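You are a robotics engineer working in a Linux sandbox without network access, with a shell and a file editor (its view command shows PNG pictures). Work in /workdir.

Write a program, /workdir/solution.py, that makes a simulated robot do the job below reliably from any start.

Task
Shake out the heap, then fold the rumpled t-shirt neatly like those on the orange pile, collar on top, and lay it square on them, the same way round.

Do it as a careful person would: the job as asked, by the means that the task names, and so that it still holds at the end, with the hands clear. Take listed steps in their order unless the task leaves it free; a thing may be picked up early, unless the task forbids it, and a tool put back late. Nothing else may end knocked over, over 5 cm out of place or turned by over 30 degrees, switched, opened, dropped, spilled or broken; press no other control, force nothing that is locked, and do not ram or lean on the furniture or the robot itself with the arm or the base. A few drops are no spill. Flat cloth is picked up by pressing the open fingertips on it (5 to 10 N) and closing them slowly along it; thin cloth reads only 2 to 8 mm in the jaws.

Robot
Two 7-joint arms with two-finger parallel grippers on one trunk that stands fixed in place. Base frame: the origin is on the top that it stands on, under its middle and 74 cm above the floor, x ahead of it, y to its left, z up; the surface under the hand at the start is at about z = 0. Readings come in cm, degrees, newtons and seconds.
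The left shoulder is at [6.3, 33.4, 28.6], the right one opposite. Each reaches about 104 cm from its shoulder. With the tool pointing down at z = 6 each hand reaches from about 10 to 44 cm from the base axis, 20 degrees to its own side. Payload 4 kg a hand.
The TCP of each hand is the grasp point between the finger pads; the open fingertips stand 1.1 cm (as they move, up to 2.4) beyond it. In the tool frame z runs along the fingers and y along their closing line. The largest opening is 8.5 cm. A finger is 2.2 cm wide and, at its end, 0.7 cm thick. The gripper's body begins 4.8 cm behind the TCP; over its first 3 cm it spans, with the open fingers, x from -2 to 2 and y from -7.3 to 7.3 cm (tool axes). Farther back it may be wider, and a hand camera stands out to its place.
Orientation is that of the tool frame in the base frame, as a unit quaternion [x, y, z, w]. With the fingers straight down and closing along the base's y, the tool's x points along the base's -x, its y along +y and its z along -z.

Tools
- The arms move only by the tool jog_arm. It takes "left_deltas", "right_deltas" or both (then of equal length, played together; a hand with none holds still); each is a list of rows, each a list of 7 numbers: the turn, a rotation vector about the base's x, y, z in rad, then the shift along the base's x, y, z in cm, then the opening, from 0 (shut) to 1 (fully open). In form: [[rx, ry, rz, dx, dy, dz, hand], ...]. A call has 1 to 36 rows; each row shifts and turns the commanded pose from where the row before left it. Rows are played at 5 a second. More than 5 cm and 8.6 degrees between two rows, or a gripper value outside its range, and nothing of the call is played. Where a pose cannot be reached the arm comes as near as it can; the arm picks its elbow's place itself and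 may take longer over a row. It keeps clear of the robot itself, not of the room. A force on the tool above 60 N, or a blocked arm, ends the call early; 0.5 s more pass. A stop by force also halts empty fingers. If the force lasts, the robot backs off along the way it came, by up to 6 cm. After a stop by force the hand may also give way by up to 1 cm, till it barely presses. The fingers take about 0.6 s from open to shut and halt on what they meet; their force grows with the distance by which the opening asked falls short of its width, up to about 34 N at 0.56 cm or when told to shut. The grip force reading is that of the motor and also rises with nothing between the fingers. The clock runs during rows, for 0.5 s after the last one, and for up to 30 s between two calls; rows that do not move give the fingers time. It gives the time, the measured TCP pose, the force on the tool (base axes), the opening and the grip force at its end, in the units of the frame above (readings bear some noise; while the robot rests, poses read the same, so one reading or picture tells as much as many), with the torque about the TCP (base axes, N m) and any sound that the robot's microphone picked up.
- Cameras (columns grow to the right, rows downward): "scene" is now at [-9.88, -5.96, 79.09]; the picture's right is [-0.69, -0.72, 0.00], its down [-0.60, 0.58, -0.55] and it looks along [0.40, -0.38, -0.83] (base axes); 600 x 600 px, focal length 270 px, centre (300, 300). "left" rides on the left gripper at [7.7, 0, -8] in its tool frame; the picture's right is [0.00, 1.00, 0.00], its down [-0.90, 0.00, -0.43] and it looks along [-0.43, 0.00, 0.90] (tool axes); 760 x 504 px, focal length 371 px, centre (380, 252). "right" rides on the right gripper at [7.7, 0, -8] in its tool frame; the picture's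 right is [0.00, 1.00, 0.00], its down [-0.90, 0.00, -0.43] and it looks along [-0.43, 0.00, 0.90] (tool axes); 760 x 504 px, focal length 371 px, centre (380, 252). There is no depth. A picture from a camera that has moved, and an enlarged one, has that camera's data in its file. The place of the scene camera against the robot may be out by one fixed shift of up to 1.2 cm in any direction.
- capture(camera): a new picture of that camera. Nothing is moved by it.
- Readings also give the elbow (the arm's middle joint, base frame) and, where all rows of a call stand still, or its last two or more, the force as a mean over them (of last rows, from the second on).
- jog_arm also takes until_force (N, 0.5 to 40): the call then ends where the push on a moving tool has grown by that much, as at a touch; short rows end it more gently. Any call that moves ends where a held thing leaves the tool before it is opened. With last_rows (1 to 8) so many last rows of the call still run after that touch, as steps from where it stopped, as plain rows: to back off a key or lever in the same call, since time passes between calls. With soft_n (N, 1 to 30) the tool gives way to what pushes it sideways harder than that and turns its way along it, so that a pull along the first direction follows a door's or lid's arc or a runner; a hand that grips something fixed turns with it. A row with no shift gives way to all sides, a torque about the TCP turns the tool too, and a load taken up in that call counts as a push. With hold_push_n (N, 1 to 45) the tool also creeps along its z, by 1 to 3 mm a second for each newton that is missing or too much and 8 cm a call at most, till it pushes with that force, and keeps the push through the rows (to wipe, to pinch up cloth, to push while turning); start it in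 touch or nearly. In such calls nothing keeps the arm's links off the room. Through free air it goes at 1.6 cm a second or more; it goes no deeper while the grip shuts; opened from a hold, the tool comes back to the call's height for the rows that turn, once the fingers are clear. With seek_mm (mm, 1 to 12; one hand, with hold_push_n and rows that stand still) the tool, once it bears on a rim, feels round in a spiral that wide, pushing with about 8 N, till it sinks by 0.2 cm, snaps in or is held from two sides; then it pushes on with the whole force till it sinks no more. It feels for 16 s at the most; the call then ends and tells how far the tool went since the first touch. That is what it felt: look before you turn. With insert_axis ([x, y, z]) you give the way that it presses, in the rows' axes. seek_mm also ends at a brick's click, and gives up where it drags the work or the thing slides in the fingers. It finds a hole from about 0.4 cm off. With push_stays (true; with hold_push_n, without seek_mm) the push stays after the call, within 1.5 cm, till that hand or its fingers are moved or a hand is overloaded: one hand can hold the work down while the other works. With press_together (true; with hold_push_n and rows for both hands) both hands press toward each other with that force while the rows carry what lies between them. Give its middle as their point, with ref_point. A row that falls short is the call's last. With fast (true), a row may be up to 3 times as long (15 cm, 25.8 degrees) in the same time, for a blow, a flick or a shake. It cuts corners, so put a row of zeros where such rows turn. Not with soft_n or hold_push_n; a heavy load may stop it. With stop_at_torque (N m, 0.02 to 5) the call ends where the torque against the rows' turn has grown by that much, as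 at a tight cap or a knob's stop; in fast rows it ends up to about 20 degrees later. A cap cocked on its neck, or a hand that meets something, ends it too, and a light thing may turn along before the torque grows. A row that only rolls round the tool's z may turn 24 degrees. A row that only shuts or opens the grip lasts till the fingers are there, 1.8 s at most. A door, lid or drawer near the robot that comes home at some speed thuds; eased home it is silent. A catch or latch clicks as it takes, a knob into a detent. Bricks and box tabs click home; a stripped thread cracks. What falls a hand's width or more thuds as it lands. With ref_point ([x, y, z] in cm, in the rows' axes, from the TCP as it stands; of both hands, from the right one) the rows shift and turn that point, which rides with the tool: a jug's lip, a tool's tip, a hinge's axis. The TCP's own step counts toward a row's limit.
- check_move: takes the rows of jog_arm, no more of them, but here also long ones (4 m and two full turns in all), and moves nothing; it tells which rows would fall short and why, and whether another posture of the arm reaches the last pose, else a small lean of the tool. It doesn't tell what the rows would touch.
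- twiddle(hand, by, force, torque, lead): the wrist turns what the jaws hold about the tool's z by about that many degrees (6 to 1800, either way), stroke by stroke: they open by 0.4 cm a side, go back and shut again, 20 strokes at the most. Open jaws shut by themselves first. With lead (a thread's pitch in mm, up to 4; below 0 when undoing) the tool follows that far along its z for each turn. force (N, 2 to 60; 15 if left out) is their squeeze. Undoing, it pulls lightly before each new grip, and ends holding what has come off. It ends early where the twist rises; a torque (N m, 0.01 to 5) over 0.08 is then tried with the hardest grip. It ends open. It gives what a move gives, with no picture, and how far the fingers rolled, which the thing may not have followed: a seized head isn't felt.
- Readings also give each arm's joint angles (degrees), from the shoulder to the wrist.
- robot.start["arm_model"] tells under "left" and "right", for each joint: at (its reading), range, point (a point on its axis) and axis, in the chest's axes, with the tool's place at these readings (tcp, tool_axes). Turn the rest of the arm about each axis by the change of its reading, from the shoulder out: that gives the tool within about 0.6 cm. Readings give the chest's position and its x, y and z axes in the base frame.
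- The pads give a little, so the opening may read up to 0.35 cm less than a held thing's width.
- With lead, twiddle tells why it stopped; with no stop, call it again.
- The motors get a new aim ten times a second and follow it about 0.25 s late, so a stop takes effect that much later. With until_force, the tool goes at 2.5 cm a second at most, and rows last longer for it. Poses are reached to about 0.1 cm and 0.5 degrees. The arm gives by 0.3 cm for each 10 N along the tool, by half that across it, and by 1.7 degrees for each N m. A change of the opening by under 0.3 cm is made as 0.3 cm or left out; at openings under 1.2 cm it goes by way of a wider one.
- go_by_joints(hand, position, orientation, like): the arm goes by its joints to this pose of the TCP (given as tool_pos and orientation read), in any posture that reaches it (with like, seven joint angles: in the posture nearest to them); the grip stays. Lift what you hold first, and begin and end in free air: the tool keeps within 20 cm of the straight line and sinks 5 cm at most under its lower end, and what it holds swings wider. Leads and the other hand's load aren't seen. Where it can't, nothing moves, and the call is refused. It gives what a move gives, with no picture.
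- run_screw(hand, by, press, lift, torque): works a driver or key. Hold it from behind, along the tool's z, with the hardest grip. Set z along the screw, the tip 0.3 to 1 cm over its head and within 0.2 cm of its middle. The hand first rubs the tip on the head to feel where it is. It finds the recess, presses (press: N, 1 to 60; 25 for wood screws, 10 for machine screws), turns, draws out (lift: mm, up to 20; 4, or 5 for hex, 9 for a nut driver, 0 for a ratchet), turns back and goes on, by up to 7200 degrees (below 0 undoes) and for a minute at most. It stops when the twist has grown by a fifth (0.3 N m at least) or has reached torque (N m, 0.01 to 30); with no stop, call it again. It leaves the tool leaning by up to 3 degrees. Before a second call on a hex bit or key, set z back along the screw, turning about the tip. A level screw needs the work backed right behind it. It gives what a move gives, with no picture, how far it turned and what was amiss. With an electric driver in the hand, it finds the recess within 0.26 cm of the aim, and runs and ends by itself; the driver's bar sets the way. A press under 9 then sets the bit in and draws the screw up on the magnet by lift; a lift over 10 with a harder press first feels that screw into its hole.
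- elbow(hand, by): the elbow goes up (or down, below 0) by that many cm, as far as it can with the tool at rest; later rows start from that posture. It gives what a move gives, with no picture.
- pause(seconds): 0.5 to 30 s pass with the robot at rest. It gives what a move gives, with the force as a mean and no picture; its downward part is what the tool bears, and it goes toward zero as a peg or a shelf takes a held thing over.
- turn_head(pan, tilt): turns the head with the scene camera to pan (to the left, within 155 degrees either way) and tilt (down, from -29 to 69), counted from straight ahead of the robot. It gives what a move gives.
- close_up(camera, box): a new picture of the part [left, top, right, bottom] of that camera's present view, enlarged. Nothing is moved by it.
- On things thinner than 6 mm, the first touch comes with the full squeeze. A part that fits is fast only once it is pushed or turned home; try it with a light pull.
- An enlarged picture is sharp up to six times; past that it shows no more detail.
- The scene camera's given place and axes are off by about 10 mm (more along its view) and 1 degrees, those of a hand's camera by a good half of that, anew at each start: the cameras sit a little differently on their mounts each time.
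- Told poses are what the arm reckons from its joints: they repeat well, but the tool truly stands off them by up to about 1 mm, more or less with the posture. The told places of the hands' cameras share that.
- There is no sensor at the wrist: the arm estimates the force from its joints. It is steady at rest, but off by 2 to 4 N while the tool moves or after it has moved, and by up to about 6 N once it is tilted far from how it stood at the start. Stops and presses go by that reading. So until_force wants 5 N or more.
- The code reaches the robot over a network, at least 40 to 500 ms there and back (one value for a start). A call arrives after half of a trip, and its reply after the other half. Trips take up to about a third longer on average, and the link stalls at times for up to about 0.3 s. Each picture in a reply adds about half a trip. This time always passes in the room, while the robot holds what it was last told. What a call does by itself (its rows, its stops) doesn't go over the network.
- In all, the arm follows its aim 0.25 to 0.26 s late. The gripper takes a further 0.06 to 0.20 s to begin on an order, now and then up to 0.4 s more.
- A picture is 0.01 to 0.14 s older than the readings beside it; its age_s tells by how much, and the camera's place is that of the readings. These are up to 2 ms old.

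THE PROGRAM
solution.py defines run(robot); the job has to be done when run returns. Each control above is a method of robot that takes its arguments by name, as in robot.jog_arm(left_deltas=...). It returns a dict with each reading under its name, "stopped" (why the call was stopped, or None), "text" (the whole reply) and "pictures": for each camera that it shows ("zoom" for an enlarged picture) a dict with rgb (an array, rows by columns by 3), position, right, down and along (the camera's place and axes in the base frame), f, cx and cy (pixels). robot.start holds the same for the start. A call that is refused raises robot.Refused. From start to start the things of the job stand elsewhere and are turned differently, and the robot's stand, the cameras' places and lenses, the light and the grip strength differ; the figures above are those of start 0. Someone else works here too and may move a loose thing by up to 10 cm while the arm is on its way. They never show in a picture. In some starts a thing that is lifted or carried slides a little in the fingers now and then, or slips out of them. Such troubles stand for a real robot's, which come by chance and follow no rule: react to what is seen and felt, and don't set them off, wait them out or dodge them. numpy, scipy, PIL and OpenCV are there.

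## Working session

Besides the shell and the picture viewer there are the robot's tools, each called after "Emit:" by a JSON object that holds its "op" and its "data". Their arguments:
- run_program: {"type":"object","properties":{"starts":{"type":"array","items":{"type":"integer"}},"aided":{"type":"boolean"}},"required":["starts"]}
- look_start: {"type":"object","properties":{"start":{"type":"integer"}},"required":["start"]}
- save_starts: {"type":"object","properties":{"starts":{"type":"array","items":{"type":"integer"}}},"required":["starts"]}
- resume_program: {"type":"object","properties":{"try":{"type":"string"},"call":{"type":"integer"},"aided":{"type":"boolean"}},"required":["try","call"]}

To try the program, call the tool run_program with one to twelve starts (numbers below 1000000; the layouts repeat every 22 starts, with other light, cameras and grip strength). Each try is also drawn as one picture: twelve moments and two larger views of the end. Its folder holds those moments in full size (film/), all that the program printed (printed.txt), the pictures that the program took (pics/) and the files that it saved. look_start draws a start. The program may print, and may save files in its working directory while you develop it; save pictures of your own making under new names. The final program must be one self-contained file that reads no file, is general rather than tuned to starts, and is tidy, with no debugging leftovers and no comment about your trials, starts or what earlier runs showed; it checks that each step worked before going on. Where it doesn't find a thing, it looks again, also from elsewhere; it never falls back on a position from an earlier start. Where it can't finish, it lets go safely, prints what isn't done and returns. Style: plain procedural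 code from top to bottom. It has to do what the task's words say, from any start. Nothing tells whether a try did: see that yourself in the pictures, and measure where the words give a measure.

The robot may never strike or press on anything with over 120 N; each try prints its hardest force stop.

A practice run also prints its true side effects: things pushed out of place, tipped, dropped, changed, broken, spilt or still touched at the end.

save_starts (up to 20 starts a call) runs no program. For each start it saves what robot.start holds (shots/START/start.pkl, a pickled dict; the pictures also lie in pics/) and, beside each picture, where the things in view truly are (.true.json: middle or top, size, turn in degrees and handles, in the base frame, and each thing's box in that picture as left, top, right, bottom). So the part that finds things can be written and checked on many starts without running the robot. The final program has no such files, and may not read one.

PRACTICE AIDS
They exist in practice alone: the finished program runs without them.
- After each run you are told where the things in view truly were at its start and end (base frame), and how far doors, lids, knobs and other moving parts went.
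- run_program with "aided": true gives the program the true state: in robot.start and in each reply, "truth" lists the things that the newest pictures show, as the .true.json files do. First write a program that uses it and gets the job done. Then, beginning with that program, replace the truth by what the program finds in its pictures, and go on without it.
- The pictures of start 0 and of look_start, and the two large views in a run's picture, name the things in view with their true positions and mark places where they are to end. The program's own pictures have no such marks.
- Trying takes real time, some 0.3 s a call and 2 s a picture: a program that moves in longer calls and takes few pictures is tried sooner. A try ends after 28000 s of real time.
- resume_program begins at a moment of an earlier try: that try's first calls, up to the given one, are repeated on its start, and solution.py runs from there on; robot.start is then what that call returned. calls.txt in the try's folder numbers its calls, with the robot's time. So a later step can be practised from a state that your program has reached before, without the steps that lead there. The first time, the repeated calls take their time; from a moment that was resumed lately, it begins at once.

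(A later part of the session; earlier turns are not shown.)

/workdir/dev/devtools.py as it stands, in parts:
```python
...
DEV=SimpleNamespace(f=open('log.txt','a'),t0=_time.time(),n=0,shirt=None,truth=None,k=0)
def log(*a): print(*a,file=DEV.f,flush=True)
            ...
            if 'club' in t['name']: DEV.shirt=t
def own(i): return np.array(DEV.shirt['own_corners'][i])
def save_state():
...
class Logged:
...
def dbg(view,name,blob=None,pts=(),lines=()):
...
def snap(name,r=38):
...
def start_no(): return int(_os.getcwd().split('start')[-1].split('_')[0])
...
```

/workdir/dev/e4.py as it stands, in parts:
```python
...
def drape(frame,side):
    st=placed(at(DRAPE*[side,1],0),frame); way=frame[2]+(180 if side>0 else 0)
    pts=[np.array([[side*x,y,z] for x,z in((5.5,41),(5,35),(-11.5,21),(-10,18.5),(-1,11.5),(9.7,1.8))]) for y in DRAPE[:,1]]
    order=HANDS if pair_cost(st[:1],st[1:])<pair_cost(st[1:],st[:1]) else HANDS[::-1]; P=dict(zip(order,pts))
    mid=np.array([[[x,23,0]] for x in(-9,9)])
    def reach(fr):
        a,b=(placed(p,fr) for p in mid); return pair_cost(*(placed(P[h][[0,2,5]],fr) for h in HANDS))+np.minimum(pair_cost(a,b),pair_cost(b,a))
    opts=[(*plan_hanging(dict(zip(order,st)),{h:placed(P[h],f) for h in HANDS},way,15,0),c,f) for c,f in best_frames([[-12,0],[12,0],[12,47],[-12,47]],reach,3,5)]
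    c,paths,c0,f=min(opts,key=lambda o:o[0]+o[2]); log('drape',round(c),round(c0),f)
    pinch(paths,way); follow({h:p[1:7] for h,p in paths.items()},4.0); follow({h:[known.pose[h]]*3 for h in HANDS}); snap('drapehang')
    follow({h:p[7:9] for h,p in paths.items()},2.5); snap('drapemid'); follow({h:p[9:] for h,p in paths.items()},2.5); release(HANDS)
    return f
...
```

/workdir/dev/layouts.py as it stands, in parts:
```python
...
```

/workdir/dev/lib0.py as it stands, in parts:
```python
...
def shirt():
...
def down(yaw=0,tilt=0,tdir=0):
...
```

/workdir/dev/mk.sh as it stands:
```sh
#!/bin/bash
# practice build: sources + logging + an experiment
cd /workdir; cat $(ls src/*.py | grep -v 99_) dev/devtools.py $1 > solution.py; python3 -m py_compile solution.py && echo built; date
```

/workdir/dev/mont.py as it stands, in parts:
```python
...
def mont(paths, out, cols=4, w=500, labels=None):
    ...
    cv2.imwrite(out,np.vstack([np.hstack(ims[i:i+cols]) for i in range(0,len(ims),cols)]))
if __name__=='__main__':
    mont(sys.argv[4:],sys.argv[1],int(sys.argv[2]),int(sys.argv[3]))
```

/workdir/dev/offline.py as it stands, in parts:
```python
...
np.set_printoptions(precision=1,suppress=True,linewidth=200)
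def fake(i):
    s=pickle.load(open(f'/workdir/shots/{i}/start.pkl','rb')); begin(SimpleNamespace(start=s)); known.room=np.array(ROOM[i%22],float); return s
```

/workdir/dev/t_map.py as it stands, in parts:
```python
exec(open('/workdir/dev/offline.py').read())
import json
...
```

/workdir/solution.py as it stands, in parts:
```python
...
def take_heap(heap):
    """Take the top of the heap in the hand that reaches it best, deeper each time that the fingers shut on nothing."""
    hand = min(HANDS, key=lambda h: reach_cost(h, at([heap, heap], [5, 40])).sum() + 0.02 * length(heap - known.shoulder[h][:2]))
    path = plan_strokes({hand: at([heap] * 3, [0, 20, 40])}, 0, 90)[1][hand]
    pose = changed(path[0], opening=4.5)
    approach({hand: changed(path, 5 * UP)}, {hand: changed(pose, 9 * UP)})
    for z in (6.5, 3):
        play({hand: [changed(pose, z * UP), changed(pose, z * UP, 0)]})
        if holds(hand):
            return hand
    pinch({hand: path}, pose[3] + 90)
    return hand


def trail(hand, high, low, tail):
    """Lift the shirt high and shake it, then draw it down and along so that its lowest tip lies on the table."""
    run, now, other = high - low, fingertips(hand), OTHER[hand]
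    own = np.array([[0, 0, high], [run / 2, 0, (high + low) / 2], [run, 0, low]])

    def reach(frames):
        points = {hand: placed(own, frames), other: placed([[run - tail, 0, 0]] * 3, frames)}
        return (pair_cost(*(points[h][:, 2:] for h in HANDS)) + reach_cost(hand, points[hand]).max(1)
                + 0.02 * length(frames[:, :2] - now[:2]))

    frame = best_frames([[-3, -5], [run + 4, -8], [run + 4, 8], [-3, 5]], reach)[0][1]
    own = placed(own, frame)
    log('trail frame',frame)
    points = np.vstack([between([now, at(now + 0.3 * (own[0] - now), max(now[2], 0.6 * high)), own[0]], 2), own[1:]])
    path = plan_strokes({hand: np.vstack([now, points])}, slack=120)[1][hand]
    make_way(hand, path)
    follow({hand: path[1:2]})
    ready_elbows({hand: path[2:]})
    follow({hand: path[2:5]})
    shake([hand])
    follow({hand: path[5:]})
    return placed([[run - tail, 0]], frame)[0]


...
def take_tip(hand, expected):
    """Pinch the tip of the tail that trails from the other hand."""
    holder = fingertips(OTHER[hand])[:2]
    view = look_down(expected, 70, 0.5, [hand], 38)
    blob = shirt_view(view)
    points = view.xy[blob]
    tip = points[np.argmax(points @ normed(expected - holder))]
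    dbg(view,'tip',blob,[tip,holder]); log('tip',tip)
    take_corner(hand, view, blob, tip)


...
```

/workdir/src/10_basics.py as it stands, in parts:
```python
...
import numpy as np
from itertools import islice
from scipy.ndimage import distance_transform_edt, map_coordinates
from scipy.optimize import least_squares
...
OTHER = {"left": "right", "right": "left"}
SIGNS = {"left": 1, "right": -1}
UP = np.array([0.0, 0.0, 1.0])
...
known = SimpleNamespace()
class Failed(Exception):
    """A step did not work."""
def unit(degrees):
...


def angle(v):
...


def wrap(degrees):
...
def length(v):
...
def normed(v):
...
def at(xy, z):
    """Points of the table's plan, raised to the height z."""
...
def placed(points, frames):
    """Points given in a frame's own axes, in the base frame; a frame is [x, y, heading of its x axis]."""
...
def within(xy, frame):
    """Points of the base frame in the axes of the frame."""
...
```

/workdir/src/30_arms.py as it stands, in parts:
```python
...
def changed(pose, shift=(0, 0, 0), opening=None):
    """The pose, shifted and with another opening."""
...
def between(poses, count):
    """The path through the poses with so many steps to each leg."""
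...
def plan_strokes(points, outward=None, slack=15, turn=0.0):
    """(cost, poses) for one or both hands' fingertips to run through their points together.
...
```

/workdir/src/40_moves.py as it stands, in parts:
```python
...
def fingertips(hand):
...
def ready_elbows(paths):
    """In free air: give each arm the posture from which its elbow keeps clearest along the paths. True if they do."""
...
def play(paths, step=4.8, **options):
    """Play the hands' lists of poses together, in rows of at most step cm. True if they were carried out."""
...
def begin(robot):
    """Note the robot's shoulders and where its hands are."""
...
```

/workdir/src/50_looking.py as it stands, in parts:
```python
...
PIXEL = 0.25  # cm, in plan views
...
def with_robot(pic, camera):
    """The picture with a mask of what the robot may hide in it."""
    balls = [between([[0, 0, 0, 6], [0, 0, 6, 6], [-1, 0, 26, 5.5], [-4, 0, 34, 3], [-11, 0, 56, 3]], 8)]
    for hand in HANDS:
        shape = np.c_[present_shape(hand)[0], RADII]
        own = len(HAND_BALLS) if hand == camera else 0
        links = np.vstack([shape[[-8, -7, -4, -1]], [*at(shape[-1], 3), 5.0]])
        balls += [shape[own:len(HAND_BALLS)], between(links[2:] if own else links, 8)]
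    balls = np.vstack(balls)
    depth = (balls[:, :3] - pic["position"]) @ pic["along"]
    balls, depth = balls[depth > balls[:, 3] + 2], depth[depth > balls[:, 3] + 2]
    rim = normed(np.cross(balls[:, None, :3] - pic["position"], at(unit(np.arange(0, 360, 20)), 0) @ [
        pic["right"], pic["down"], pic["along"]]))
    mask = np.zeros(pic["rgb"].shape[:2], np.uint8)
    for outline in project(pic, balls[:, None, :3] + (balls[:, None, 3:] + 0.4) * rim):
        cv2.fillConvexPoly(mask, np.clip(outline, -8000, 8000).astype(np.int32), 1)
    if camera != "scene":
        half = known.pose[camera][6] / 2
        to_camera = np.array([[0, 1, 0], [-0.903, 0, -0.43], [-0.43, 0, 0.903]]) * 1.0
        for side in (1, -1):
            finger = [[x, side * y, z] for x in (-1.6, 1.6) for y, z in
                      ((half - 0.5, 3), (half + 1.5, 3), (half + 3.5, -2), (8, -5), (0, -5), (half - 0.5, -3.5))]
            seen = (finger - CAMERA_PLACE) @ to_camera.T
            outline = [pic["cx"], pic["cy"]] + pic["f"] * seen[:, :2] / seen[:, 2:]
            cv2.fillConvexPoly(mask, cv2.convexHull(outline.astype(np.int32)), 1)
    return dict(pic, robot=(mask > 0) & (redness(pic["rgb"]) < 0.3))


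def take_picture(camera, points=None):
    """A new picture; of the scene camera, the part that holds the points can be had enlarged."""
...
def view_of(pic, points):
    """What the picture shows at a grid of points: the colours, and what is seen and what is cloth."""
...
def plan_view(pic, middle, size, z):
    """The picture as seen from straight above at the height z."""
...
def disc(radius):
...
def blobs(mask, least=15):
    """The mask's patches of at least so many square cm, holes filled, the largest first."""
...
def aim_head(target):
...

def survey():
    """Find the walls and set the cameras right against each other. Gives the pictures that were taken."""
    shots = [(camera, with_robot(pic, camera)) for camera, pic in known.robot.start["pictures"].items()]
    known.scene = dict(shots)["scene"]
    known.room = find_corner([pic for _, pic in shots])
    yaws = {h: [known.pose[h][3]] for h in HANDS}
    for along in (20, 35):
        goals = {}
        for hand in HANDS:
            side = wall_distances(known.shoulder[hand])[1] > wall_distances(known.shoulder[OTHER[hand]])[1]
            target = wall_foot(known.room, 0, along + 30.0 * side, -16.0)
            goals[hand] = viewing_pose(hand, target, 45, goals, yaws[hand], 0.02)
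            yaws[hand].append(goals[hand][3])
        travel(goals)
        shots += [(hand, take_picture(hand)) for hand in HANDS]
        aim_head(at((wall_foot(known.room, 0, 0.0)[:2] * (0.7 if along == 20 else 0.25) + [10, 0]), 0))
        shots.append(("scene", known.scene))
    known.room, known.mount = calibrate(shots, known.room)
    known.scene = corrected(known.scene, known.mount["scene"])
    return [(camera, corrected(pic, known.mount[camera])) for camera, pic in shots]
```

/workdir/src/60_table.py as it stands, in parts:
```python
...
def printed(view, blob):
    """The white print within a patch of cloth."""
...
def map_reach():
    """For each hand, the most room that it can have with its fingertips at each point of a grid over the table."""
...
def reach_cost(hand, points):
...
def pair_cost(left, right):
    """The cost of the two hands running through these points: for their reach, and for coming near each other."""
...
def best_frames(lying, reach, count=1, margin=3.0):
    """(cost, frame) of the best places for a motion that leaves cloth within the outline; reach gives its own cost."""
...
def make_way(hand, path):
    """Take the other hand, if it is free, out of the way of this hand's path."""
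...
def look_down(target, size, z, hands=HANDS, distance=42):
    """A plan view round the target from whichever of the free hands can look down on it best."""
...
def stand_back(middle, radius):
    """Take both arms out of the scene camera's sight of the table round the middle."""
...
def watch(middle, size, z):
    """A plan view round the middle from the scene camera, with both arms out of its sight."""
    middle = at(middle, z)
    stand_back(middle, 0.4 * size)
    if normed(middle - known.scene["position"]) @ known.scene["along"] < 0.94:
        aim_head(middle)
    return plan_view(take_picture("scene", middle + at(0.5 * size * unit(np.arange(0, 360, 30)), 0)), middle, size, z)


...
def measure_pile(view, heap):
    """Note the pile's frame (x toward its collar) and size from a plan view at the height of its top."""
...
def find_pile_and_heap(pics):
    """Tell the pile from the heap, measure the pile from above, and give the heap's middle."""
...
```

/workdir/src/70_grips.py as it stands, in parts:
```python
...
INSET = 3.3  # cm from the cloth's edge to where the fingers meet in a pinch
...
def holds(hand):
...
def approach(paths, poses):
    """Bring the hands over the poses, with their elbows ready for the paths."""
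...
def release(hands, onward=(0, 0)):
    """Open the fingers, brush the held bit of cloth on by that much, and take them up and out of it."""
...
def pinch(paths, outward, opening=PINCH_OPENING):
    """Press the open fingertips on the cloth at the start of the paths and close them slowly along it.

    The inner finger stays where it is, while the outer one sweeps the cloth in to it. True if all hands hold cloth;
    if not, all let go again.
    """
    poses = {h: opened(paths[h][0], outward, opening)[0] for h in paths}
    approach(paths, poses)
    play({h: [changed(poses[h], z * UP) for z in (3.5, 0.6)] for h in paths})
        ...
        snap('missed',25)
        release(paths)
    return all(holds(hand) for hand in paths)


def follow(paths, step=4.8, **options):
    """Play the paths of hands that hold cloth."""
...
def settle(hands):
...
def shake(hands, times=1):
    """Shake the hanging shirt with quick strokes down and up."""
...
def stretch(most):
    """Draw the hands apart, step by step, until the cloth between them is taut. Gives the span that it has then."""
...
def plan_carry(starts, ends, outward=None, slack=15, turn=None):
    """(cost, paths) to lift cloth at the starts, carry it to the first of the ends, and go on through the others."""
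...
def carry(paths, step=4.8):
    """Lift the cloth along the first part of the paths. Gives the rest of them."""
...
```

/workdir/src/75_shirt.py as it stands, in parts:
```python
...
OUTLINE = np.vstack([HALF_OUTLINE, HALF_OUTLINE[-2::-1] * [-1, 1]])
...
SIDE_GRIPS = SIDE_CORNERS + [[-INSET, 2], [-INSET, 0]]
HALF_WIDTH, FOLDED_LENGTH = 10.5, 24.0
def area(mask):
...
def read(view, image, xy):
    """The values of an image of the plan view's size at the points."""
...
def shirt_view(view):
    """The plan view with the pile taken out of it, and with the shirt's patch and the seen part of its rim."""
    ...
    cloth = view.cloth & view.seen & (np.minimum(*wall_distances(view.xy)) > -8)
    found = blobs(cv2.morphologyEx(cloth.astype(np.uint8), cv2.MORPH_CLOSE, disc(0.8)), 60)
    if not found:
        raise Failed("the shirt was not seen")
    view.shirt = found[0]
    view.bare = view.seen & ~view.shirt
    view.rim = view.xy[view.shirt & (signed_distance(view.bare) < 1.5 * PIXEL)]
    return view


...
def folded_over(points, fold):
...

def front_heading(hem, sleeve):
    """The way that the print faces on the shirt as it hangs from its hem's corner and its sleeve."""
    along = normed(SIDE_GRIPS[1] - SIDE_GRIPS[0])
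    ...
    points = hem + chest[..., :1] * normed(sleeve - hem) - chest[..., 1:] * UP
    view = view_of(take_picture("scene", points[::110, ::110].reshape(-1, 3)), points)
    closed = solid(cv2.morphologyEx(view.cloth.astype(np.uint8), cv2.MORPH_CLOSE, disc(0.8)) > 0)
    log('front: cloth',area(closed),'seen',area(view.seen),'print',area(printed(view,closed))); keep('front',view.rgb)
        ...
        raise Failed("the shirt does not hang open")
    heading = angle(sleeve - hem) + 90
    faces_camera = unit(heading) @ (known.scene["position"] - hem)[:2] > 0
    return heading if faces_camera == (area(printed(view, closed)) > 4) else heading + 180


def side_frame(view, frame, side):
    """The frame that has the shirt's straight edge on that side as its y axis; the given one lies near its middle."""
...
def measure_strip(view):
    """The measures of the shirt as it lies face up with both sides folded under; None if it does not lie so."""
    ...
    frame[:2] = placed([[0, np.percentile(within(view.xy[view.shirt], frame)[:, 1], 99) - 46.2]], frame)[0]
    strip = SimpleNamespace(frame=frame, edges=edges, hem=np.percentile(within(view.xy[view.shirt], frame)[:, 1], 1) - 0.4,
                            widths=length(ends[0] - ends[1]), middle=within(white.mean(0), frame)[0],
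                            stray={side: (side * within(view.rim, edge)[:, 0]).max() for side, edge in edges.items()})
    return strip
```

View /workdir/view/m.png

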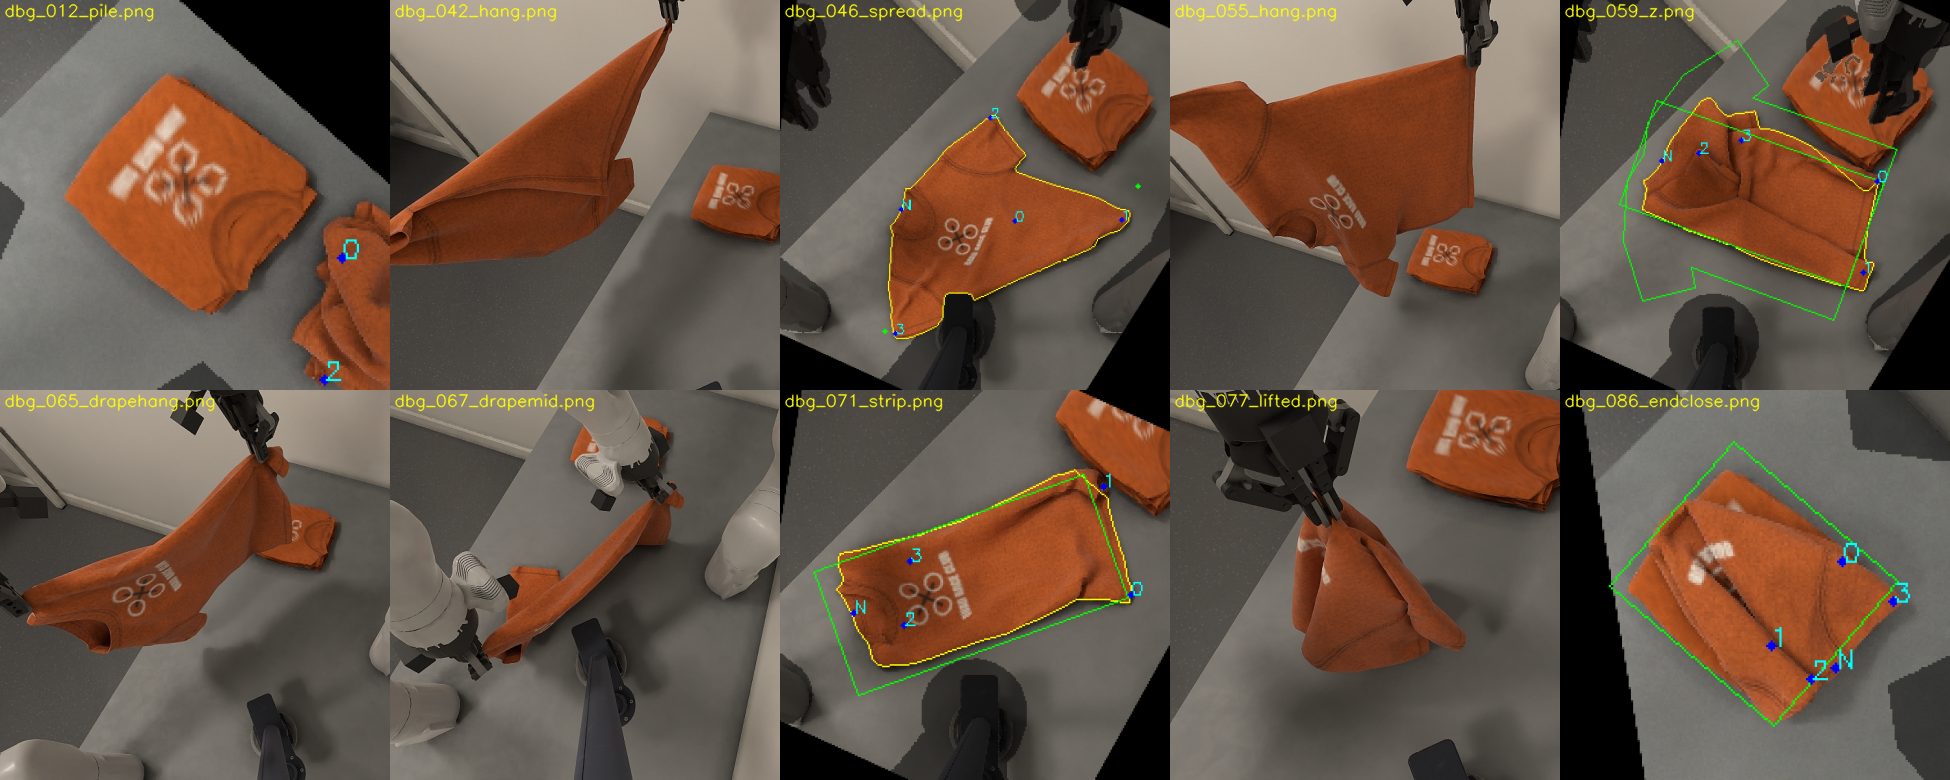

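```bash
cd /workdir; cp src/80_opening.py dev/old_80_opening.py
cat > src/80_opening.py <<'EOF'
# ---------------------------------------------------------------- shaking the shirt out

def find_shirt():
    """A plan view of the shirt from the scene camera, starting where it was last put."""
    size = 84
    for _ in range(4):
        view = shirt_view(watch(known.shirt, size, 0.5))
        expected, known.shirt = known.shirt, view.xy[view.shirt].mean(0) if view.shirt.any() else known.shirt
        if view.shirt.any() and size == 84 and length(known.shirt - expected) < 14:
            dbg(view,'shirt',view.shirt); log('shirt area',area(view.shirt))
            return view
        size = 84 if view.shirt.any() else 170
    raise Failed("the shirt was not seen")


def take_heap(heap):
    """Take the top of the heap in the hand that reaches it best, deeper each time that the fingers shut on nothing."""
    hand = min(HANDS, key=lambda h: reach_cost(h, at([heap, heap], [5, 40])).sum() + 0.02 * length(heap - known.shoulder[h][:2]))
    path = plan_strokes({hand: at([heap] * 3, [0, 20, 40])}, 0, 90)[1][hand]
    pose = changed(path[0], opening=4.5)
    approach({hand: changed(path, 5 * UP)}, {hand: changed(pose, 9 * UP)})
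    for z in (6.5, 3):
        play({hand: [changed(pose, z * UP), changed(pose, z * UP, 0)]})
        if holds(hand):
            return hand
    pinch({hand: path}, pose[3] + 90)
    return hand


def take_corner(hand, view, corner):
    """Pinch a corner of the shirt."""
    points = view.xy[view.shirt]
    outward = normed(corner - points[length(points - corner) < 5].mean(0))
    pinch(plan_strokes({hand: at([corner - INSET * outward] * 3, [0, 15, 30])}, angle(outward), 30)[1], angle(outward))


def take_far_corner(view):
    """Pinch one of the corners that stand out most. Gives the hand."""
    middle, rim = view.xy[view.shirt].mean(0), view.rim
    corners = rim[np.unique(np.argmax(rim @ unit(np.arange(0, 360, 15)).T, 0))]
    grips = at(corners - INSET * normed(corners - middle), 0)
    sharpness = [area(view.shirt & (length(view.xy - corner) < 8)) for corner in corners]
    costs = [reach_cost(h, grips) + 0.15 * np.array(sharpness) - 0.3 * length(corners - middle) for h in HANDS]
    hand, corner = np.unravel_index(np.argmin(costs + np.random.default_rng().normal(0, 1, len(corners))), (2, len(corners)))
    take_corner(HANDS[hand], view, corners[corner])
    return HANDS[hand]


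def trail(hand, high, low, tail):
    """Lift the shirt high and shake it, then draw it down and along so that its lowest tip lies on the table."""
    run, now, other = high - low, fingertips(hand), OTHER[hand]
    own = np.array([[0, 0, high], [run / 2, 0, (high + low) / 2], [run, 0, low]])

    def reach(frames):
        points = {hand: placed(own, frames), other: placed([[run - tail, 0, 0]] * 3, frames)}
        return (pair_cost(*(points[h][:, 2:] for h in HANDS)) + reach_cost(hand, points[hand]).max(1)
                + 0.02 * length(frames[:, :2] - now[:2]))

    frame = best_frames([[-3, -5], [run + 4, -8], [run + 4, 8], [-3, 5]], reach)[0][1]
    own, known.shirt = placed(own, frame), placed([[run / 2, 0]], frame)[0]
    log('trail frame',frame)
    points = np.vstack([between([now, at(now + 0.3 * (own[0] - now), max(now[2], 0.6 * high)), own[0]], 2), own[1:]])
    path = plan_strokes({hand: np.vstack([now, points])}, slack=120)[1][hand]
    make_way(hand, path)
    follow({hand: path[1:2]})
    ready_elbows({hand: path[2:]})
    follow({hand: path[2:5]})
    shake([hand])
    follow({hand: path[5:]})
    return placed([[run - tail, 0]], frame)[0]


def take_tip(hand, expected):
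    """Pinch the tip of the tail that trails from the other hand."""
    holder = fingertips(OTHER[hand])[:2]
    for _ in range(3):
        view = shirt_view(look_down(expected, 70, 0.5, [hand], 38))
        if view.shirt.any():
            points = view.xy[view.shirt]
            expected = points[np.argmax(points @ normed(expected - holder))]
            dbg(view,'tip',view.shirt,[expected,holder]); log('tip',expected)
            take_corner(hand, view, expected)
            return
    raise Failed("the shirt's tip was not seen")


def pair_reach(points, frames):
    """The cost of the hands running through their points in each of the frames."""
    return pair_cost(*(placed(points[h], frames) for h in HANDS))


def spread_points(side, span, drop=35):
    """For each hand, the points that lay down a sheet which hangs from them; it comes to lie toward side * y."""
    return {h: np.array([[sign * span / 2, side * y, z] for y, z in
                         ((drop + 2.5, drop + 4), (drop + 2, drop - 1), (drop / 2 + 2, drop / 2 + 2.5), (1.5, 6), (0, 1))])
            for h, sign in SIGNS.items()}


@remembered
def spread_places():
    """(cost, frame, side) of the places for spreading the shirt, the best first."""
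    places = []
    for side in (1, -1):
        def reach(frames):
            rim = placed([[x, side * y, 0] for x, y in ((-30, 0), (-15, 32), (0, 32), (15, 32), (30, 0))], frames)
            return pair_reach(spread_points(side, 53), frames) + 0.3 * np.minimum(*(reach_cost(h, rim) for h in HANDS)).sum(1)

        lying = np.array([[-28, -1], [28, -1], [18, 35], [-18, 35]]) * [1, side]
        places += [(cost, frame, side) for cost, frame in best_frames(lying, reach, 2)]
    return sorted(places, key=lambda place: place[0])


def spread():
    """Stretch the shirt between the two hands, shake it out and lay it down."""
    starts, plans = {h: fingertips(h) for h in HANDS}, []
    for rough, frame, side in spread_places():
        ends = {h: placed(np.vstack([spread_points(side, 36)[h][:1], spread_points(side, 53)[h]]), frame) for h in HANDS}
        plans.append((*plan_carry(starts, ends, slack=90), frame, side))
        log('spread',rough,frame,side,plans[-1][0])
        if plans[-1][0] < 60:
            break
    _, paths, frame, side = min(plans, key=lambda plan: plan[0])
    known.shirt = placed([[0, 15 * side]], frame)[0]
    paths = carry(paths)
    wider = at(unit(frame[2]), 0) * (stretch(58) - 53) / 2
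    paths = {h: changed(paths[h][1:], sign * wider) for h, sign in SIGNS.items()}
    follow({h: [path[0]] * 2 for h, path in paths.items()})
    shake(HANDS, 2)
    snap('hang')
    follow({h: path[1:] for h, path in paths.items()}, 4.0)
    release(HANDS)


def shake_out(hand):
    """With the shirt in one hand: find its lowest corner for the other hand, and spread it between them."""
    take_tip(OTHER[hand], trail(hand, 60, 26, 31))
    spread()


def open_heap(heap):
    """Pick up the heap and change over to one of its corners. Gives the hand that holds it then."""
    hand = take_heap(heap)
    take_tip(OTHER[hand], trail(hand, 42, 8, 28))
    release([hand])
    return OTHER[hand]


EOF
cat > src/85_folding.py <<'EOF'
# ---------------------------------------------------------------- folding
# Pairs of points are the hem's first and the collar's second; hem_hand is the hand that holds the hem.

SIDE_SPAN = length(SIDE_GRIPS[1] - SIDE_GRIPS[0])
CREASE_GRIPS = np.array([[HALF_WIDTH - INSET, 2.5, 0], [HALF_WIDTH - INSET, 43, 0]])


def by_hand(pair, first_hand):
    return dict(zip((first_hand, OTHER[first_hand]), pair))


def first_fold_points(side, hem_hand, span=SIDE_SPAN):
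    """The points that lay the shirt face down as it hangs by one side, and fold that side over; it lies toward side * x."""
    crease = np.array([[-13.3, 41.8], [-9.3, 17.8], [0.3, 9.3]] + [[HALF_WIDTH, 1.5]] * 4)
    flap = np.array([[0, 1], [0, 1], [0.45, 0.89], [0.87, 0.5], [0, 0.8], [-0.7, 0.55], [-1, 0]])
    wider = span - SIDE_SPAN - np.linspace(0, 1.5, len(flap))
    pair = []
    for (x, y), part in zip(SIDE_GRIPS, (-0.5, 0.5)):
        across, up = (crease + (x - HALF_WIDTH) * flap).T
        pair.append(np.c_[side * across, y + part * wider, up])
    return by_hand(pair, hem_hand)


def second_fold_points(side, hem_hand, span=40.5, wider=0.0):
    """The points that fold the far side under as the shirt hangs by a crease, and lay it face up with that toward side * x."""
    way = np.array([[7, 42], [7, 36], [-2.9, 26], [-14, 15], [-9.5, 17], [-0.5, 9.5], [7.6, 2]])
    across, up = (way + wider * np.array([[0, 1]] * 5 + [[0.5, 0.5], [1, 0]])).T
    return by_hand([np.c_[side * across, np.full(len(up), y), up] for y in (2.0, 3.0 + span)], hem_hand)


def stacking_points(left_side, half_span=8.9):
    """For each hand: where it takes the strip (in the strip's frame), and its points over the pile."""
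    if STACK == 1:
        along, way = 24.6, ((15, 25.5), (13, 22.8), (0.4, 12.6), (-7, 5.2), (-10.2, 2.2))
    else:
        along, way, half_span = 43.2, ((11, 48), (11, 44), (-1.5, 31), (-15.5, 18), (-11, 20), (-1.5, 11.5), (8.9, 2.6)), half_span - 1
    xs = left_side * half_span * np.array([1, -1])
    return (by_hand([np.array([[x, along, 0]]) for x in xs], "left"),
            by_hand([placed([[y, -x, known.pile_top + z] for y, z in way], known.pile) for x in xs], "left"))


def stacking_side():
    """The side of the strip (along its x) that the left hand takes to lay it on the pile."""
    return min((1, -1), key=lambda side: pair_cost(*stacking_points(side)[1].values()))


@remembered
def strip_places(side, hem_hand):
    """(cost, frame) of the best places for the second fold."""
    points, next_grips = second_fold_points(side, hem_hand), stacking_points(stacking_side())[0]
    points = {h: p[[0, 3, -1]] for h, p in points.items()}
    return best_frames([[-12, 0], [12, 0], [12, 47], [-12, 47]],
                       lambda frames: pair_reach(points, frames) + pair_reach(next_grips, frames), 3, 5)


def first_fold_places(side, hem_hand):
    """(cost, frame) of the best places for the first fold."""
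    points = {h: p[[0, 1, 3, -1]] for h, p in first_fold_points(side, hem_hand).items()}

    def reach(frames):
        return pair_reach(points, frames) + np.minimum(*(
            pair_reach(by_hand(CREASE_GRIPS[:, None] * [side, 1, 1], h), frames) + strip_places(-side, h)[0][0] for h in HANDS))

    return best_frames(np.array([[15, 0], [23, 36], [15, 46], [-12, 46], [-19, 38], [-15, 0]]) * [side, 1], reach, 3)


def showing_points(hem_hand, near):
    """Points from which the shirt hangs by one side, with its face or its back toward the scene camera."""
    points = by_hand(np.c_[[0, 0], SIDE_GRIPS[:, 1] - 19, SIDE_GRIPS[:, 0] + 31][:, None], hem_hand)

    def reach(frames):
        sight = frames[:, :2] - known.scene["position"][:2]
        return (pair_reach(points, frames) + 20 * (1 - abs((normed(sight) * unit(frames[:, 2])).sum(1)))
                + 0.1 * abs(length(sight) - 50) + 0.03 * length(frames[:, :2] - near))

    frame = best_frames([[-4, -20], [4, -20], [4, 26], [-4, 26]], reach)[0][1]
    return {h: placed(p, frame) for h, p in points.items()}


def cheapest(plans, good_enough):
    """The plan that costs least (its first item), trying no more once one is good enough."""
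    best = (np.inf,)
    for plan in plans:
        best = min(best, plan, key=lambda option: option[0])
        if best[0] < good_enough:
            break
    return best


def take_side(view):
    """Hang the spread shirt by the hem's corner and the sleeve of one side. Gives the hem's hand, or None if no side lies free."""
    options = [(pair_reach(by_hand(at(grips, 0)[:, None], h), np.zeros(3)), by_hand(at(grips, 0), h), outward, h)
               for grips, outward in free_sides(view) for h in HANDS]
    plan = cheapest(((*plan_carry(starts, showing_points(h, starts[h][:2]), outward, 30), outward, h)
                     for rough, starts, outward, h in sorted(options, key=lambda option: option[0]) if rough < 90), 60)
    log('take side',[round(o[0]) for o in options],plan[0])
    if plan[0] > 160:
        return None
    _, paths, outward, hem_hand = plan
    pinch(paths, outward)
    carry(paths)
    return hem_hand


def fold_first_side(hem_hand):
    """Lay the hanging shirt face down and fold the held side over. Gives the shirt's frame and the folded side."""
    span = stretch(45)
    if not 31 < span < 42:
        raise Failed("the hands do not hold one side of the shirt")
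    eased = (span - length(fingertips("left") - fingertips("right"))) / 2 * normed(fingertips("left") - fingertips("right"))
    follow({h: [changed(known.pose[h], sign * eased)] for h, sign in SIGNS.items()})
    shake(HANDS, 1)
    settle(HANDS)
    starts = {h: fingertips(h) for h in HANDS}
    side = facing_side(starts[hem_hand], starts[OTHER[hem_hand]])
    points = first_fold_points(side, hem_hand, span)
    cost, paths, frame = cheapest(((*plan_carry(starts, {h: placed(p, frame) for h, p in points.items()}, slack=30), frame)
                                   for _, frame in first_fold_places(side, hem_hand)), 40)
    log('first fold',side,hem_hand,round(cost),frame,'span',span)
    known.shirt = placed([[0, 23]], frame)[0]
    paths = carry(paths)
    follow({h: [path[0]] * 3 + list(path[1:4]) for h, path in paths.items()}, 3.5)
    follow({h: path[4:] for h, path in paths.items()}, 2.5)
    release(HANDS, -3.5 * side * unit(frame[2]))
    return frame, side


def fold_second_side(view, edge, side, face, wider=0.0):
    """Lift the shirt by its crease on that side, fold the far side under and lay it face up; face is -1 if it lies face down."""
    points = within(view.xy[view.shirt], edge)
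    along = points[abs(side * points[:, 0] + INSET) < 1.2, 1]
    grips = placed([[-side * INSET, along.min() + 2.5, 0], [-side * INSET, along.max() - 3.8, 0]], edge)
    span, outward, side = length(grips[1] - grips[0]), edge[2] + 90 - 90 * side, side * face
    if not 35 < span < 45:
        raise Failed("the crease is not as long as the shirt")
    options = [(rough + pair_reach(by_hand(grips[:, None], h), np.zeros(3)), frame, h)
               for h in HANDS for rough, frame in strip_places(side, h)]
    plans = ((*plan_carry(by_hand(grips, hem_hand), {h: placed(p, frame) for h, p in
                                                     second_fold_points(side, hem_hand, span, wider).items()}, outward), frame)
             for _, frame, hem_hand in sorted(options, key=lambda option: option[0])[:4])
    cost, paths, frame = cheapest(plans, 50)
    log('second fold',side,[round(o[0]) for o in options],round(cost),frame,'span',span,'wider',wider)
    pinch(paths, outward)
    known.shirt = placed([[0, 23]], frame)[0]
    paths = carry(paths, 4.0)
    settle(HANDS)
    snap('drapehang')
    follow({h: path[1:] for h, path in paths.items()}, 2.5)
    release(HANDS, 3.5 * side * unit(frame[2]))


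def flaws(strip):
    """For each side of the strip, how far (cm) its edge is from where it should be, or something sticks out."""
    return {side: max(abs(strip.halves[side] - HALF_WIDTH) / 1.4, strip.stray[side] / 1.3) for side in (1, -1)}


def is_neat(strip):
    return max(flaws(strip).values()) < 1 and 19.5 < strip.widths.min() and strip.widths.max() < 23.2 and abs(strip.hem) < 2.5


def refold(view, strip):
    """Fold the strip's worse side anew."""
    side = min((1, -1), key=flaws(strip).get)
    fold_second_side(view, strip.edges[side], side, 1, np.clip(strip.halves[side] - HALF_WIDTH, -3, 3))


def stack(strip):
    """Lift the strip with both hands and lay it on the pile, halved."""
    measure_pile(look_down(known.pile, 48, known.pile_top), known.shirt)
    grips, ends = stacking_points(stacking_side(), strip.widths.mean() / 2 - 1.6)
    outward = strip.frame[2] + (-90 if STACK == 1 else 90)
    cost, paths = plan_carry({h: placed(p, strip.frame)[0] for h, p in grips.items()}, ends, outward, 0)
    log('stack',STACK,round(cost))
    pinch(paths, outward)
    paths = carry(paths, 3.5)
    settle(HANDS)
    snap('over',26)
    follow({h: path[1:] for h, path in paths.items()}, 2.5)
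    known.shirt = known.pile[:2]
    snap('down',22)
    release(HANDS, (-1.5 if STACK == 1 else 3.5) * unit(known.pile[2]))


EOF
cat > dev/e5.py <<'EOF'
STACK=1
def work():
    refolds, shaken = 0, False
    for step in range(14):
        if _time.time()-DEV.t0>WALL: log('! out of wall time'); return
        try:
            holding = [h for h in HANDS if holds(h)]
            release([h for h in HANDS if not known.pose[h][6] and h not in holding[:1]])
            if holding:
                shake_out(holding[0]); shaken=True
                continue
            view = find_shirt(); save_state()
            strip = measure_strip(view) if shaken else None
            if strip:
                log('! strip',strip.widths,strip.halves,strip.stray,'hem',strip.hem,is_neat(strip)); dbg(view,'strip',view.shirt,lines=[placed([[-10.5,0],[10.5,0],[10.5,47],[-10.5,47]],strip.frame)])
                if is_neat(strip) or refolds>0 or _time.time()-DEV.t0>WALL-500:
                    v=shirt_view(look_down(known.shirt,64,0.8)); dbg(v,'stripclose',v.shirt,lines=[placed([[-10.5,0],[10.5,0],[10.5,47],[-10.5,47]],strip.frame)])
                    stack(strip)
                    v=look_down(known.pile[:2],44,known.pile_top+1.5); dbg(v,'endclose',lines=[placed(np.array([[1,1],[1,-1],[-1,-1],[-1,1]])*known.pile_size/2,known.pile)])
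                    v=watch(known.pile[:2],50,known.pile_top+1.5); dbg(v,'end'); log('! done')
                    return
                refolds+=1; refold(view,strip)
            elif not shaken or area(view.shirt)<600:
                shake_out(open_heap(known.shirt)); shaken=True
            else:
                hem_hand=take_side(view)
                if hem_hand is None:
                    shake_out(take_far_corner(view)); continue
                frame,side=fold_first_side(hem_hand); refolds=0
                view=find_shirt(); save_state(); edge=side_frame(view,frame,side); log('! edge',within(edge[:2],frame),wrap(edge[2]-frame[2]))
                dbg(view,'z',view.shirt,lines=[placed([[0,0],[0,46]],edge),placed(OUTLINE,frame)])
                fold_second_side(view,edge,side,-1)
        except Failed as why:
            log('FAILED',why,[f.name for f in _tb.extract_tb(_sys.exc_info()[2])][1:])
import sys as _sys
WALL=3000
@guarded
def run(robot):
    global STACK
    begin(Logged(robot)); STACK=VARIANT[start_no()%22]
    shots=survey(); log('room',known.room,'mount',known.mount)
    map_reach()
    known.shirt=find_pile_and_heap([p for _,p in shots]); log('pile',known.pile,known.pile_size,known.pile_top,'heap',known.shirt)
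    work()
VARIANT={i:1+i%2 for i in range(22)}
EOF
python3 - <<'EOF'
import re
def sub(f,a,b):
    s=open(f).read(); assert a in s,(f,a); open(f,'w').write(s.replace(a,b))
sub('/workdir/src/10_basics.py','from itertools import islice\n','from functools import cache as remembered\nfrom itertools import islice\n')
f='/workdir/src/75_shirt.py'
sub(f,'''    found = blobs(cv2.morphologyEx(cloth.astype(np.uint8), cv2.MORPH_CLOSE, disc(0.8)), 60)
    if not found:
        raise Failed("the shirt was not seen")
    view.shirt = found[0]
''','''    view.shirt = [*blobs(cv2.morphologyEx(cloth.astype(np.uint8), cv2.MORPH_CLOSE, disc(0.8)), 60), cloth & False][0]
''')
sub(f,'''def front_heading(hem, sleeve):
    """The way that the print faces on the shirt as it hangs from its hem's corner and its sleeve."""''','''def facing_side(hem, sleeve):
    """1 if the print faces to the right of the line from the hem's corner to the sleeve that the shirt hangs by, else -1."""''')
sub(f,'''    view = view_of(take_picture("scene", points[::110, ::110].reshape(-1, 3)), points)
''','''    view = view_of(scene_picture(points[::110, ::110].reshape(-1, 3)), points)
''')
sub(f,'''    heading = angle(sleeve - hem) + 90
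    faces_camera = unit(heading) @ (known.scene["position"] - hem)[:2] > 0
    return heading if faces_camera == (area(printed(view, closed)) > 4) else heading + 180
''','''    camera_on_right = unit(angle(sleeve - hem) - 90) @ (known.scene["position"] - hem)[:2] > 0
    return 1 if camera_on_right == (area(printed(view, closed)) > 4) else -1
''')
sub(f,'''    strip = SimpleNamespace(frame=frame, edges=edges, hem=np.percentile(within(view.xy[view.shirt], frame)[:, 1], 1) - 0.4,
                            widths=length(ends[0] - ends[1]), middle=within(white.mean(0), frame)[0],
                            stray={side: (side * within(view.rim, edge)[:, 0]).max() for side, edge in edges.items()})
    return strip
''','''    return SimpleNamespace(frame=frame, edges=edges, widths=length(ends[0] - ends[1]),
                           hem=np.percentile(within(view.xy[view.shirt], frame)[:, 1], 1) - 0.4,
                           halves={side: -side * within(white.mean(0), edge)[0] for side, edge in edges.items()},
                           stray={side: (side * within(view.rim, edge)[:, 0]).max() for side, edge in edges.items()})


''')
f='/workdir/src/70_grips.py'
sub(f,'''The inner finger stays where it is, while the outer one sweeps the cloth in to it. True if all hands hold cloth;
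    if not, all let go again.''','''The inner finger stays where it is, while the outer one sweeps the cloth in to it. If a hand comes up empty,
    all let go again.''')
sub(f,'''        release(paths)
    return all(holds(hand) for hand in paths)
''','''        release(paths)
        raise Failed("the fingers shut on nothing")
''')
f='/workdir/src/60_table.py'
sub(f,'''    middle = at(middle, z)
    stand_back(middle, 0.4 * size)
    if normed(middle - known.scene["position"]) @ known.scene["along"] < 0.94:
        aim_head(middle)
    return plan_view(take_picture("scene", middle + at(0.5 * size * unit(np.arange(0, 360, 30)), 0)), middle, size, z)
''','''    stand_back(middle, 0.4 * size)
    return plan_view(scene_picture(at(middle[:2] + 0.5 * size * unit(np.arange(0, 360, 30)), z)), middle, size, z)
''')
f='/workdir/src/50_looking.py'
sub(f,'''def survey():''','''def scene_picture(points):
    """An enlarged picture of the points from the scene camera, which turns to them if it has to."""
    if normed(points.mean(0) - known.scene["position"]) @ known.scene["along"] < 0.9:
        aim_head(points.mean(0))
    return take_picture("scene", points)


def survey():''')
EOF
sed -i 's/^def fake(i):/log=dbg=keep=snap=lambda *a,**k:None\nSTACK=1\ndef fake(i):/; s/known.room=np.array(ROOM\[i%22\],float); return s/known.room=np.array(ROOM[i%22],float); known.scene={k:np.array(v) for k,v in s["pictures"]["scene"].items()}; return s/' dev/offline.py; cat dev/offline.py; bash dev/mk.sh dev/e5.py; grep -h stretch runs/011_start*/log.txt | head -40
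```

```text
import sys,glob,time,pickle; sys.path.insert(0,'/workdir/dev')
from layouts import ROOM,PILE
exec(''.join(open(f).read() for f in sorted(glob.glob('/workdir/src/*.py'))))
np.set_printoptions(precision=1,suppress=True,linewidth=200)
log=dbg=keep=snap=lambda *a,**k:None
STACK=1
def fake(i):
    s=pickle.load(open(f'/workdir/shots/{i}/start.pkl','rb')); begin(SimpleNamespace(start=s)); known.room=np.array(ROOM[i%22],float); known.scene={k:np.array(v) for k,v in s["pictures"]["scene"].items()}; return s
built
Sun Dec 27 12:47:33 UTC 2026
stretch 64.20022764824967
stretch 44.63380364836834
stretch 46.164754567186414
stretch 43.90444429748199
stretch 46.73555659381434
    span, planned = stretch(), tips["left"] - tips["right"]
  File "solution.py", line 1057, in stretch
stretch 56.20753954603762
stretch 55.33357725474812
stretch 60.52973038576832
stretch 55.53980265463642
stretch 46.53737946306231
stretch 56.48695454569939
stretch 48.772918461760376
stretch 46.3913311931157
stretch 49.59269973478127
stretch 50.44356224141965
stretch 45.42452980278296
stretch 60.84365716349933
stretch 56.37178359816377
stretch 46.9916494220358
stretch 60.70005944679897
stretch 44.58411065871783
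stretch 45.24750514282042
stretch 46.77850392915573
stretch 54.70682054389763
stretch 63.796394340114624
stretch 57.01404830151246
    span, planned = stretch(), tips["left"] - tips["right"]
  File "solution.py", line 1057, in stretch
```

```bash
cd /workdir; sed -n '/^\[4[7-9] /,/^\[59 /p' runs/011_start0/log.txt | cut -c1-260; cat dev/t_stretch.py | head -30
```

```text
[47 jog_arm22 t=112.2 wall=10/1312] L[46.2 -5.2 10.5] y-113 l-4,-9 w3.56 F[ 0.  -2.   0.3] R[ 25.2 -33.3  10.6] y52 l-12,-16 w3.52 F[-0.8  2.3 -0.6]  
   reset right [ 40.2  20.5  29.4 137.    4.3  40.5  37.4] -> [-14.2  25.  -40.  135.2  32.8  49.3  -0.3] [0.8 1.  1.1 0.8 1.3 0.7] [15.3  7.6  5.7 13.   5.  17.9]
[48 go_by_joints0 t=116.3 wall=5/1318] L[46.2 -5.2 10.5] y-113 l-3,-9 w3.56 F[ 0.1 -2.1  0.3] R[ 25.2 -33.2  10.6] y52 l-12,-16 w3.52 F[-0.3  1.1  0.5]  
[49 jog_arm2 t=117.5 wall=4/1322] L[46.4 -5.4  3.2] y-113 l-4,-9 w3.56 F[ 0.7 -1.3  0.9] R[ 25.1 -33.4   3.1] y52 l-12,-16 w3.52 F[-1.2  0.2  0.9]  
      own [[24.9, -11.6, 0.9], [25.3, -34.6, 0.1], [47.1, -6.1, 1.0], [0.7, 14.3, 0.1]] neck [27.4, 13.0, 0.2] open 0.69 top 2.5
[50 jog_arm14 t=121.4 wall=49/1371] L[44.9 -5.   2.8] y-113 l-4,-9 w0.28 F[ 2.2 -1.6  8.4] R[ 23.4 -32.4   2.7] y52 l-13,-15 w0.44 F[-0.6 -1.1  8.6]  
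      own [[24.9, -11.6, 0.9], [22.8, -33.3, 0.1], [44.7, -5.2, 1.6], [0.7, 14.3, 0.1]] neck [27.4, 13.0, 0.2] open 0.68 top 2.3
PINCH ok [0.28, 0.44]
[51 jog_arm15 t=125.9 wall=56/1427] L[46.9  9.3 55.1] y-81 l10,-17 w0.28 F[ 0.1 -2.7  0.3] R[ 43.8 -22.4  55.1] y84 l17,-10 w0.44 F[-0.1  1.5  1.1]  
      own [[42.3, -30.4, 25.4], [44.7, -23.1, 52.4], [47.1, 8.8, 54.0], [43.1, -3.1, 3.0]] neck [43.1, 11.6, 26.6] open 0.15 top 54.5
[52 jog_arm1 t=129.3 wall=40/1467] L[47.2 13.8 55.2] y-81 l10,-18 w0.28 F[ 0.4 -4.3 -0.5] R[ 43.4 -26.7  55.2] y84 l18,-10 w0.44 F[-0.9  3.   1.5]  
      own [[43.2, -30.6, 24.8], [44.3, -27.5, 52.4], [47.5, 13.3, 54.1], [44.1, -4.4, 4.6]] neck [47.6, 12.3, 26.6] open 0.11 top 54.6
[53 jog_arm1 t=131.3 wall=30/1498] L[47.4 16.  55.2] y-81 l10,-18 w0.28 F[ 1.  -6.9 -0.9] R[ 43.2 -28.9  55.2] y84 l18,-10 w0.44 F[0.8 6.1 0.8] stopped in row 1 (right hand): the force on the tool changed by as much as was asked; the commanded pose now lies on
      own [[44.2, -29.6, 24.5], [44.1, -29.6, 52.5], [47.6, 15.5, 54.1], [41.0, -3.5, 7.7]] neck [49.1, 9.0, 28.3] open 0.12 top 54.9
stretch 44.63380364836834
[54 jog_arm10 t=135.3 wall=47/1544] L[47.5 15.3 55.5] y-81 l10,-17 w0.28 F[ 0.5 -4.4 -1.1] R[ 43.2 -28.3  55.3] y84 l17,-10 w0.4 F[0.6 4.6 1.4]  
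      own [[44.6, -30.1, 24.5], [44.1, -29.1, 52.6], [47.8, 14.8, 54.4], [41.9, -3.1, 7.5]] neck [48.8, 9.8, 28.0] open 0.12 top 55.0
[55 close_up {'camera': 'scene', 'box': [44, 7, 385, 348]}]
[56 jog_arm27 t=141.6 wall=71/1617] L[38.2  8.7  3.7] y-81 l-7,7 w0.28 F[-1.  -2.5  0.5] R[ 18.2 -27.4   3.6] y84 l-28,-11 w0.4 F[-1.1  2.4  2.1]  
      ELBOW right off by 13 [-1.8, 44.5, -34.8, 135.7, 30.2, 41.5, 24.1]
      own [[33.9, -30.3, 1.1], [16.8, -28.2, 0.9], [38.1, 8.7, 2.4], [41.9, -3.8, 0.1]] neck [37.9, 11.5, 0.2] open 0.54 top 4.9
[57 jog_arm4 t=143.5 wall=19/1636] L[38.9  8.1 10.7] y-81 l-7,7 w3.48 F[ 0.5 -0.4 -0.3] R[ 20.7 -26.4  10.1] y84 l-28,-12 w3.52 F[-2.2 -1.6  1.2]  
      ELBOW right off by 14 [-8.1, 35.4, -43.1, 128.8, 20.5, 56.7, 32.4]
      own [[33.9, -30.4, 1.2], [16.1, -27.7, 1.5], [39.4, 4.3, 1.7], [41.9, -3.8, 0.1]] neck [37.9, 11.5, 0.2] open 0.55 top 4.9
[58 jog_arm5 t=146.0 wall=3/1639] L[43.7 19.1 21.9] y-100 l0,0 w3.48 F[ 0.4 -2.4  1. ] R[ 34.1 -22.8  22. ] y100 l0,0 w3.52 F[-1.1  0.2  0.2]  
[59 close_up {'camera': 'scene', 'box': [131, 194, 379, 443]}]
import pickle,numpy as np,glob,re
np.set_printoptions(precision=1,suppress=True,linewidth=200)
for d in sorted(glob.glob('/workdir/runs/011_start*')):
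    C=[]
    with open(d+'/calls.pkl','rb') as f:
        while True:
            try: C.append(pickle.load(f))
            except EOFError: break
    line=[]
    for i,(n,k,r) in enumerate(C):
        def T(r):
            u=np.subtract(r['left_tool_pos'],r['right_tool_pos']); s=np.linalg.norm(u); u/=s
            return f"{s:.1f}:({-np.dot(r['left_force'],u):.1f},{np.dot(r['right_force'],u):.1f})"
        if 'until_force' in k:
            if not line: line=[T(C[i-1][2])]
            line.append(T(r)+('!' if 'left the tool' in str(r['stopped']) else ''))
        elif line:
            print(d[-7:],' '.join(line),'| next',T(r), 'w',C[i-1][2]['left_width'],C[i-1][2]['right_width']); line=[]
```

```bash
cd /workdir; cat > dev/t_sheet.py <<'EOF'
exec(open('/workdir/dev/offline.py').read())
from mont import mont
def load(f):
    pic,mid,size,z,shirt,k=pickle.load(open(f,'rb')); vars(known).update(k); known.scene=pic; known.chest=np.array([0,0,28.6]); return plan_view(pic,mid,size,z),shirt
def show(v,shirt,lines=(),pts=()):
    im=cv2.resize(v.rgb,None,fx=2,fy=2); px=lambda p:np.round((np.asarray(p)[...,:2]-v.xy[0,0])/PIXEL*2).astype(np.int32)
    im[cv2.resize((~v.seen).astype(np.uint8),None,fx=2,fy=2)>0]//=2
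    for l,c in lines: cv2.polylines(im,[px(l)],True,c,2)
    for p,c in pts: cv2.circle(im,tuple(px(p).tolist()),6,c,-1)
    lab=[('0123N'[i],px(c)) for i,c in enumerate(shirt['own_corners']+[shirt['neck']])] if shirt else []
    for t,p in lab: cv2.circle(im,tuple(p.tolist()),4,(0,0,255),-1)
    im=np.ascontiguousarray(np.rot90(im[::-1],1)); n=len(im)
    for t,(u,w) in lab: cv2.putText(im,t,(int(n-1-w),int(n-1-u)),0,0.8,(0,255,255),2)
    return im[...,::-1].copy()
if __name__=='__main__':
    ims=[];labs=[]
    _fit=fit_sheet
    def fit_sheet(v):
        global F; F=_fit(v); return F
    for f in sys.argv[2:]:
        v,shirt=load(f); v=shirt_view(v); name=f.split('start')[-1].replace('/view_',' ')[:-4]
        s=measure_strip(v)
        if s:
            print(name,vars(s),is_neat(s)); ims.append(show(v,shirt,[(placed([[0,0],[0,46]],e),(0,255,0)) for e in s.edges.values()]+[(placed([[-10,46.8],[10,46.8]],s.frame),(255,255,0)),(placed([[-10,s.hem],[10,s.hem]],s.frame),(255,255,0))])); labs.append(name); continue
        sides=list(free_sides(v)); e,frame,fold=F
        edge=between(np.vstack([OUTLINE,OUTLINE[:1]]),10)
        lines=[(placed(folded_over(edge,fold),frame),(0,255,0))]+[([g,g+7*unit(o)],(255,255,255)) for gs,o in sides for g in gs]
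        ims.append(show(v,shirt,lines,[(g,c) for gs,o in sides for g,c in zip(gs,((255,0,0),(255,255,0)))])); labs.append(f'{name} {e:.2f}')
    mont(ims,sys.argv[1],6,330,labs)
EOF
python3 dev/t_sheet.py view/m.png runs/011_start*/view_*_spread.pkl runs/011_start0/view_071_strip.pkl
```

```text
<string>:780: RuntimeWarning: invalid value encountered in scalar divide
numpy/_core/fromnumeric.py:3860: RuntimeWarning: Mean of empty slice.
  return _methods._mean(a, axis=axis, dtype=dtype,
numpy/_core/_methods.py:144: RuntimeWarning: invalid value encountered in scalar divide
  ret = ret.dtype.type(ret / rcount)
<string>:1132: RuntimeWarning: Mean of empty slice.
numpy/_core/_methods.py:136: RuntimeWarning: invalid value encountered in divide
  ret = um.true_divide(
Traceback (most recent call last):
  File "/workdir/dev/t_sheet.py", line 25, in <module>
    sides=list(free_sides(v)); e,frame,fold=F
  File "<string>", line 1154, in free_sides
  File "/workdir/dev/t_sheet.py", line 19, in fit_sheet
    global F; F=_fit(v); return F
                ~~~~^^^
  File "<string>", line 1147, in fit_sheet
  File "<string>", line 1147, in <genexpr>
ValueError: Initial guess is outside of provided bounds
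```

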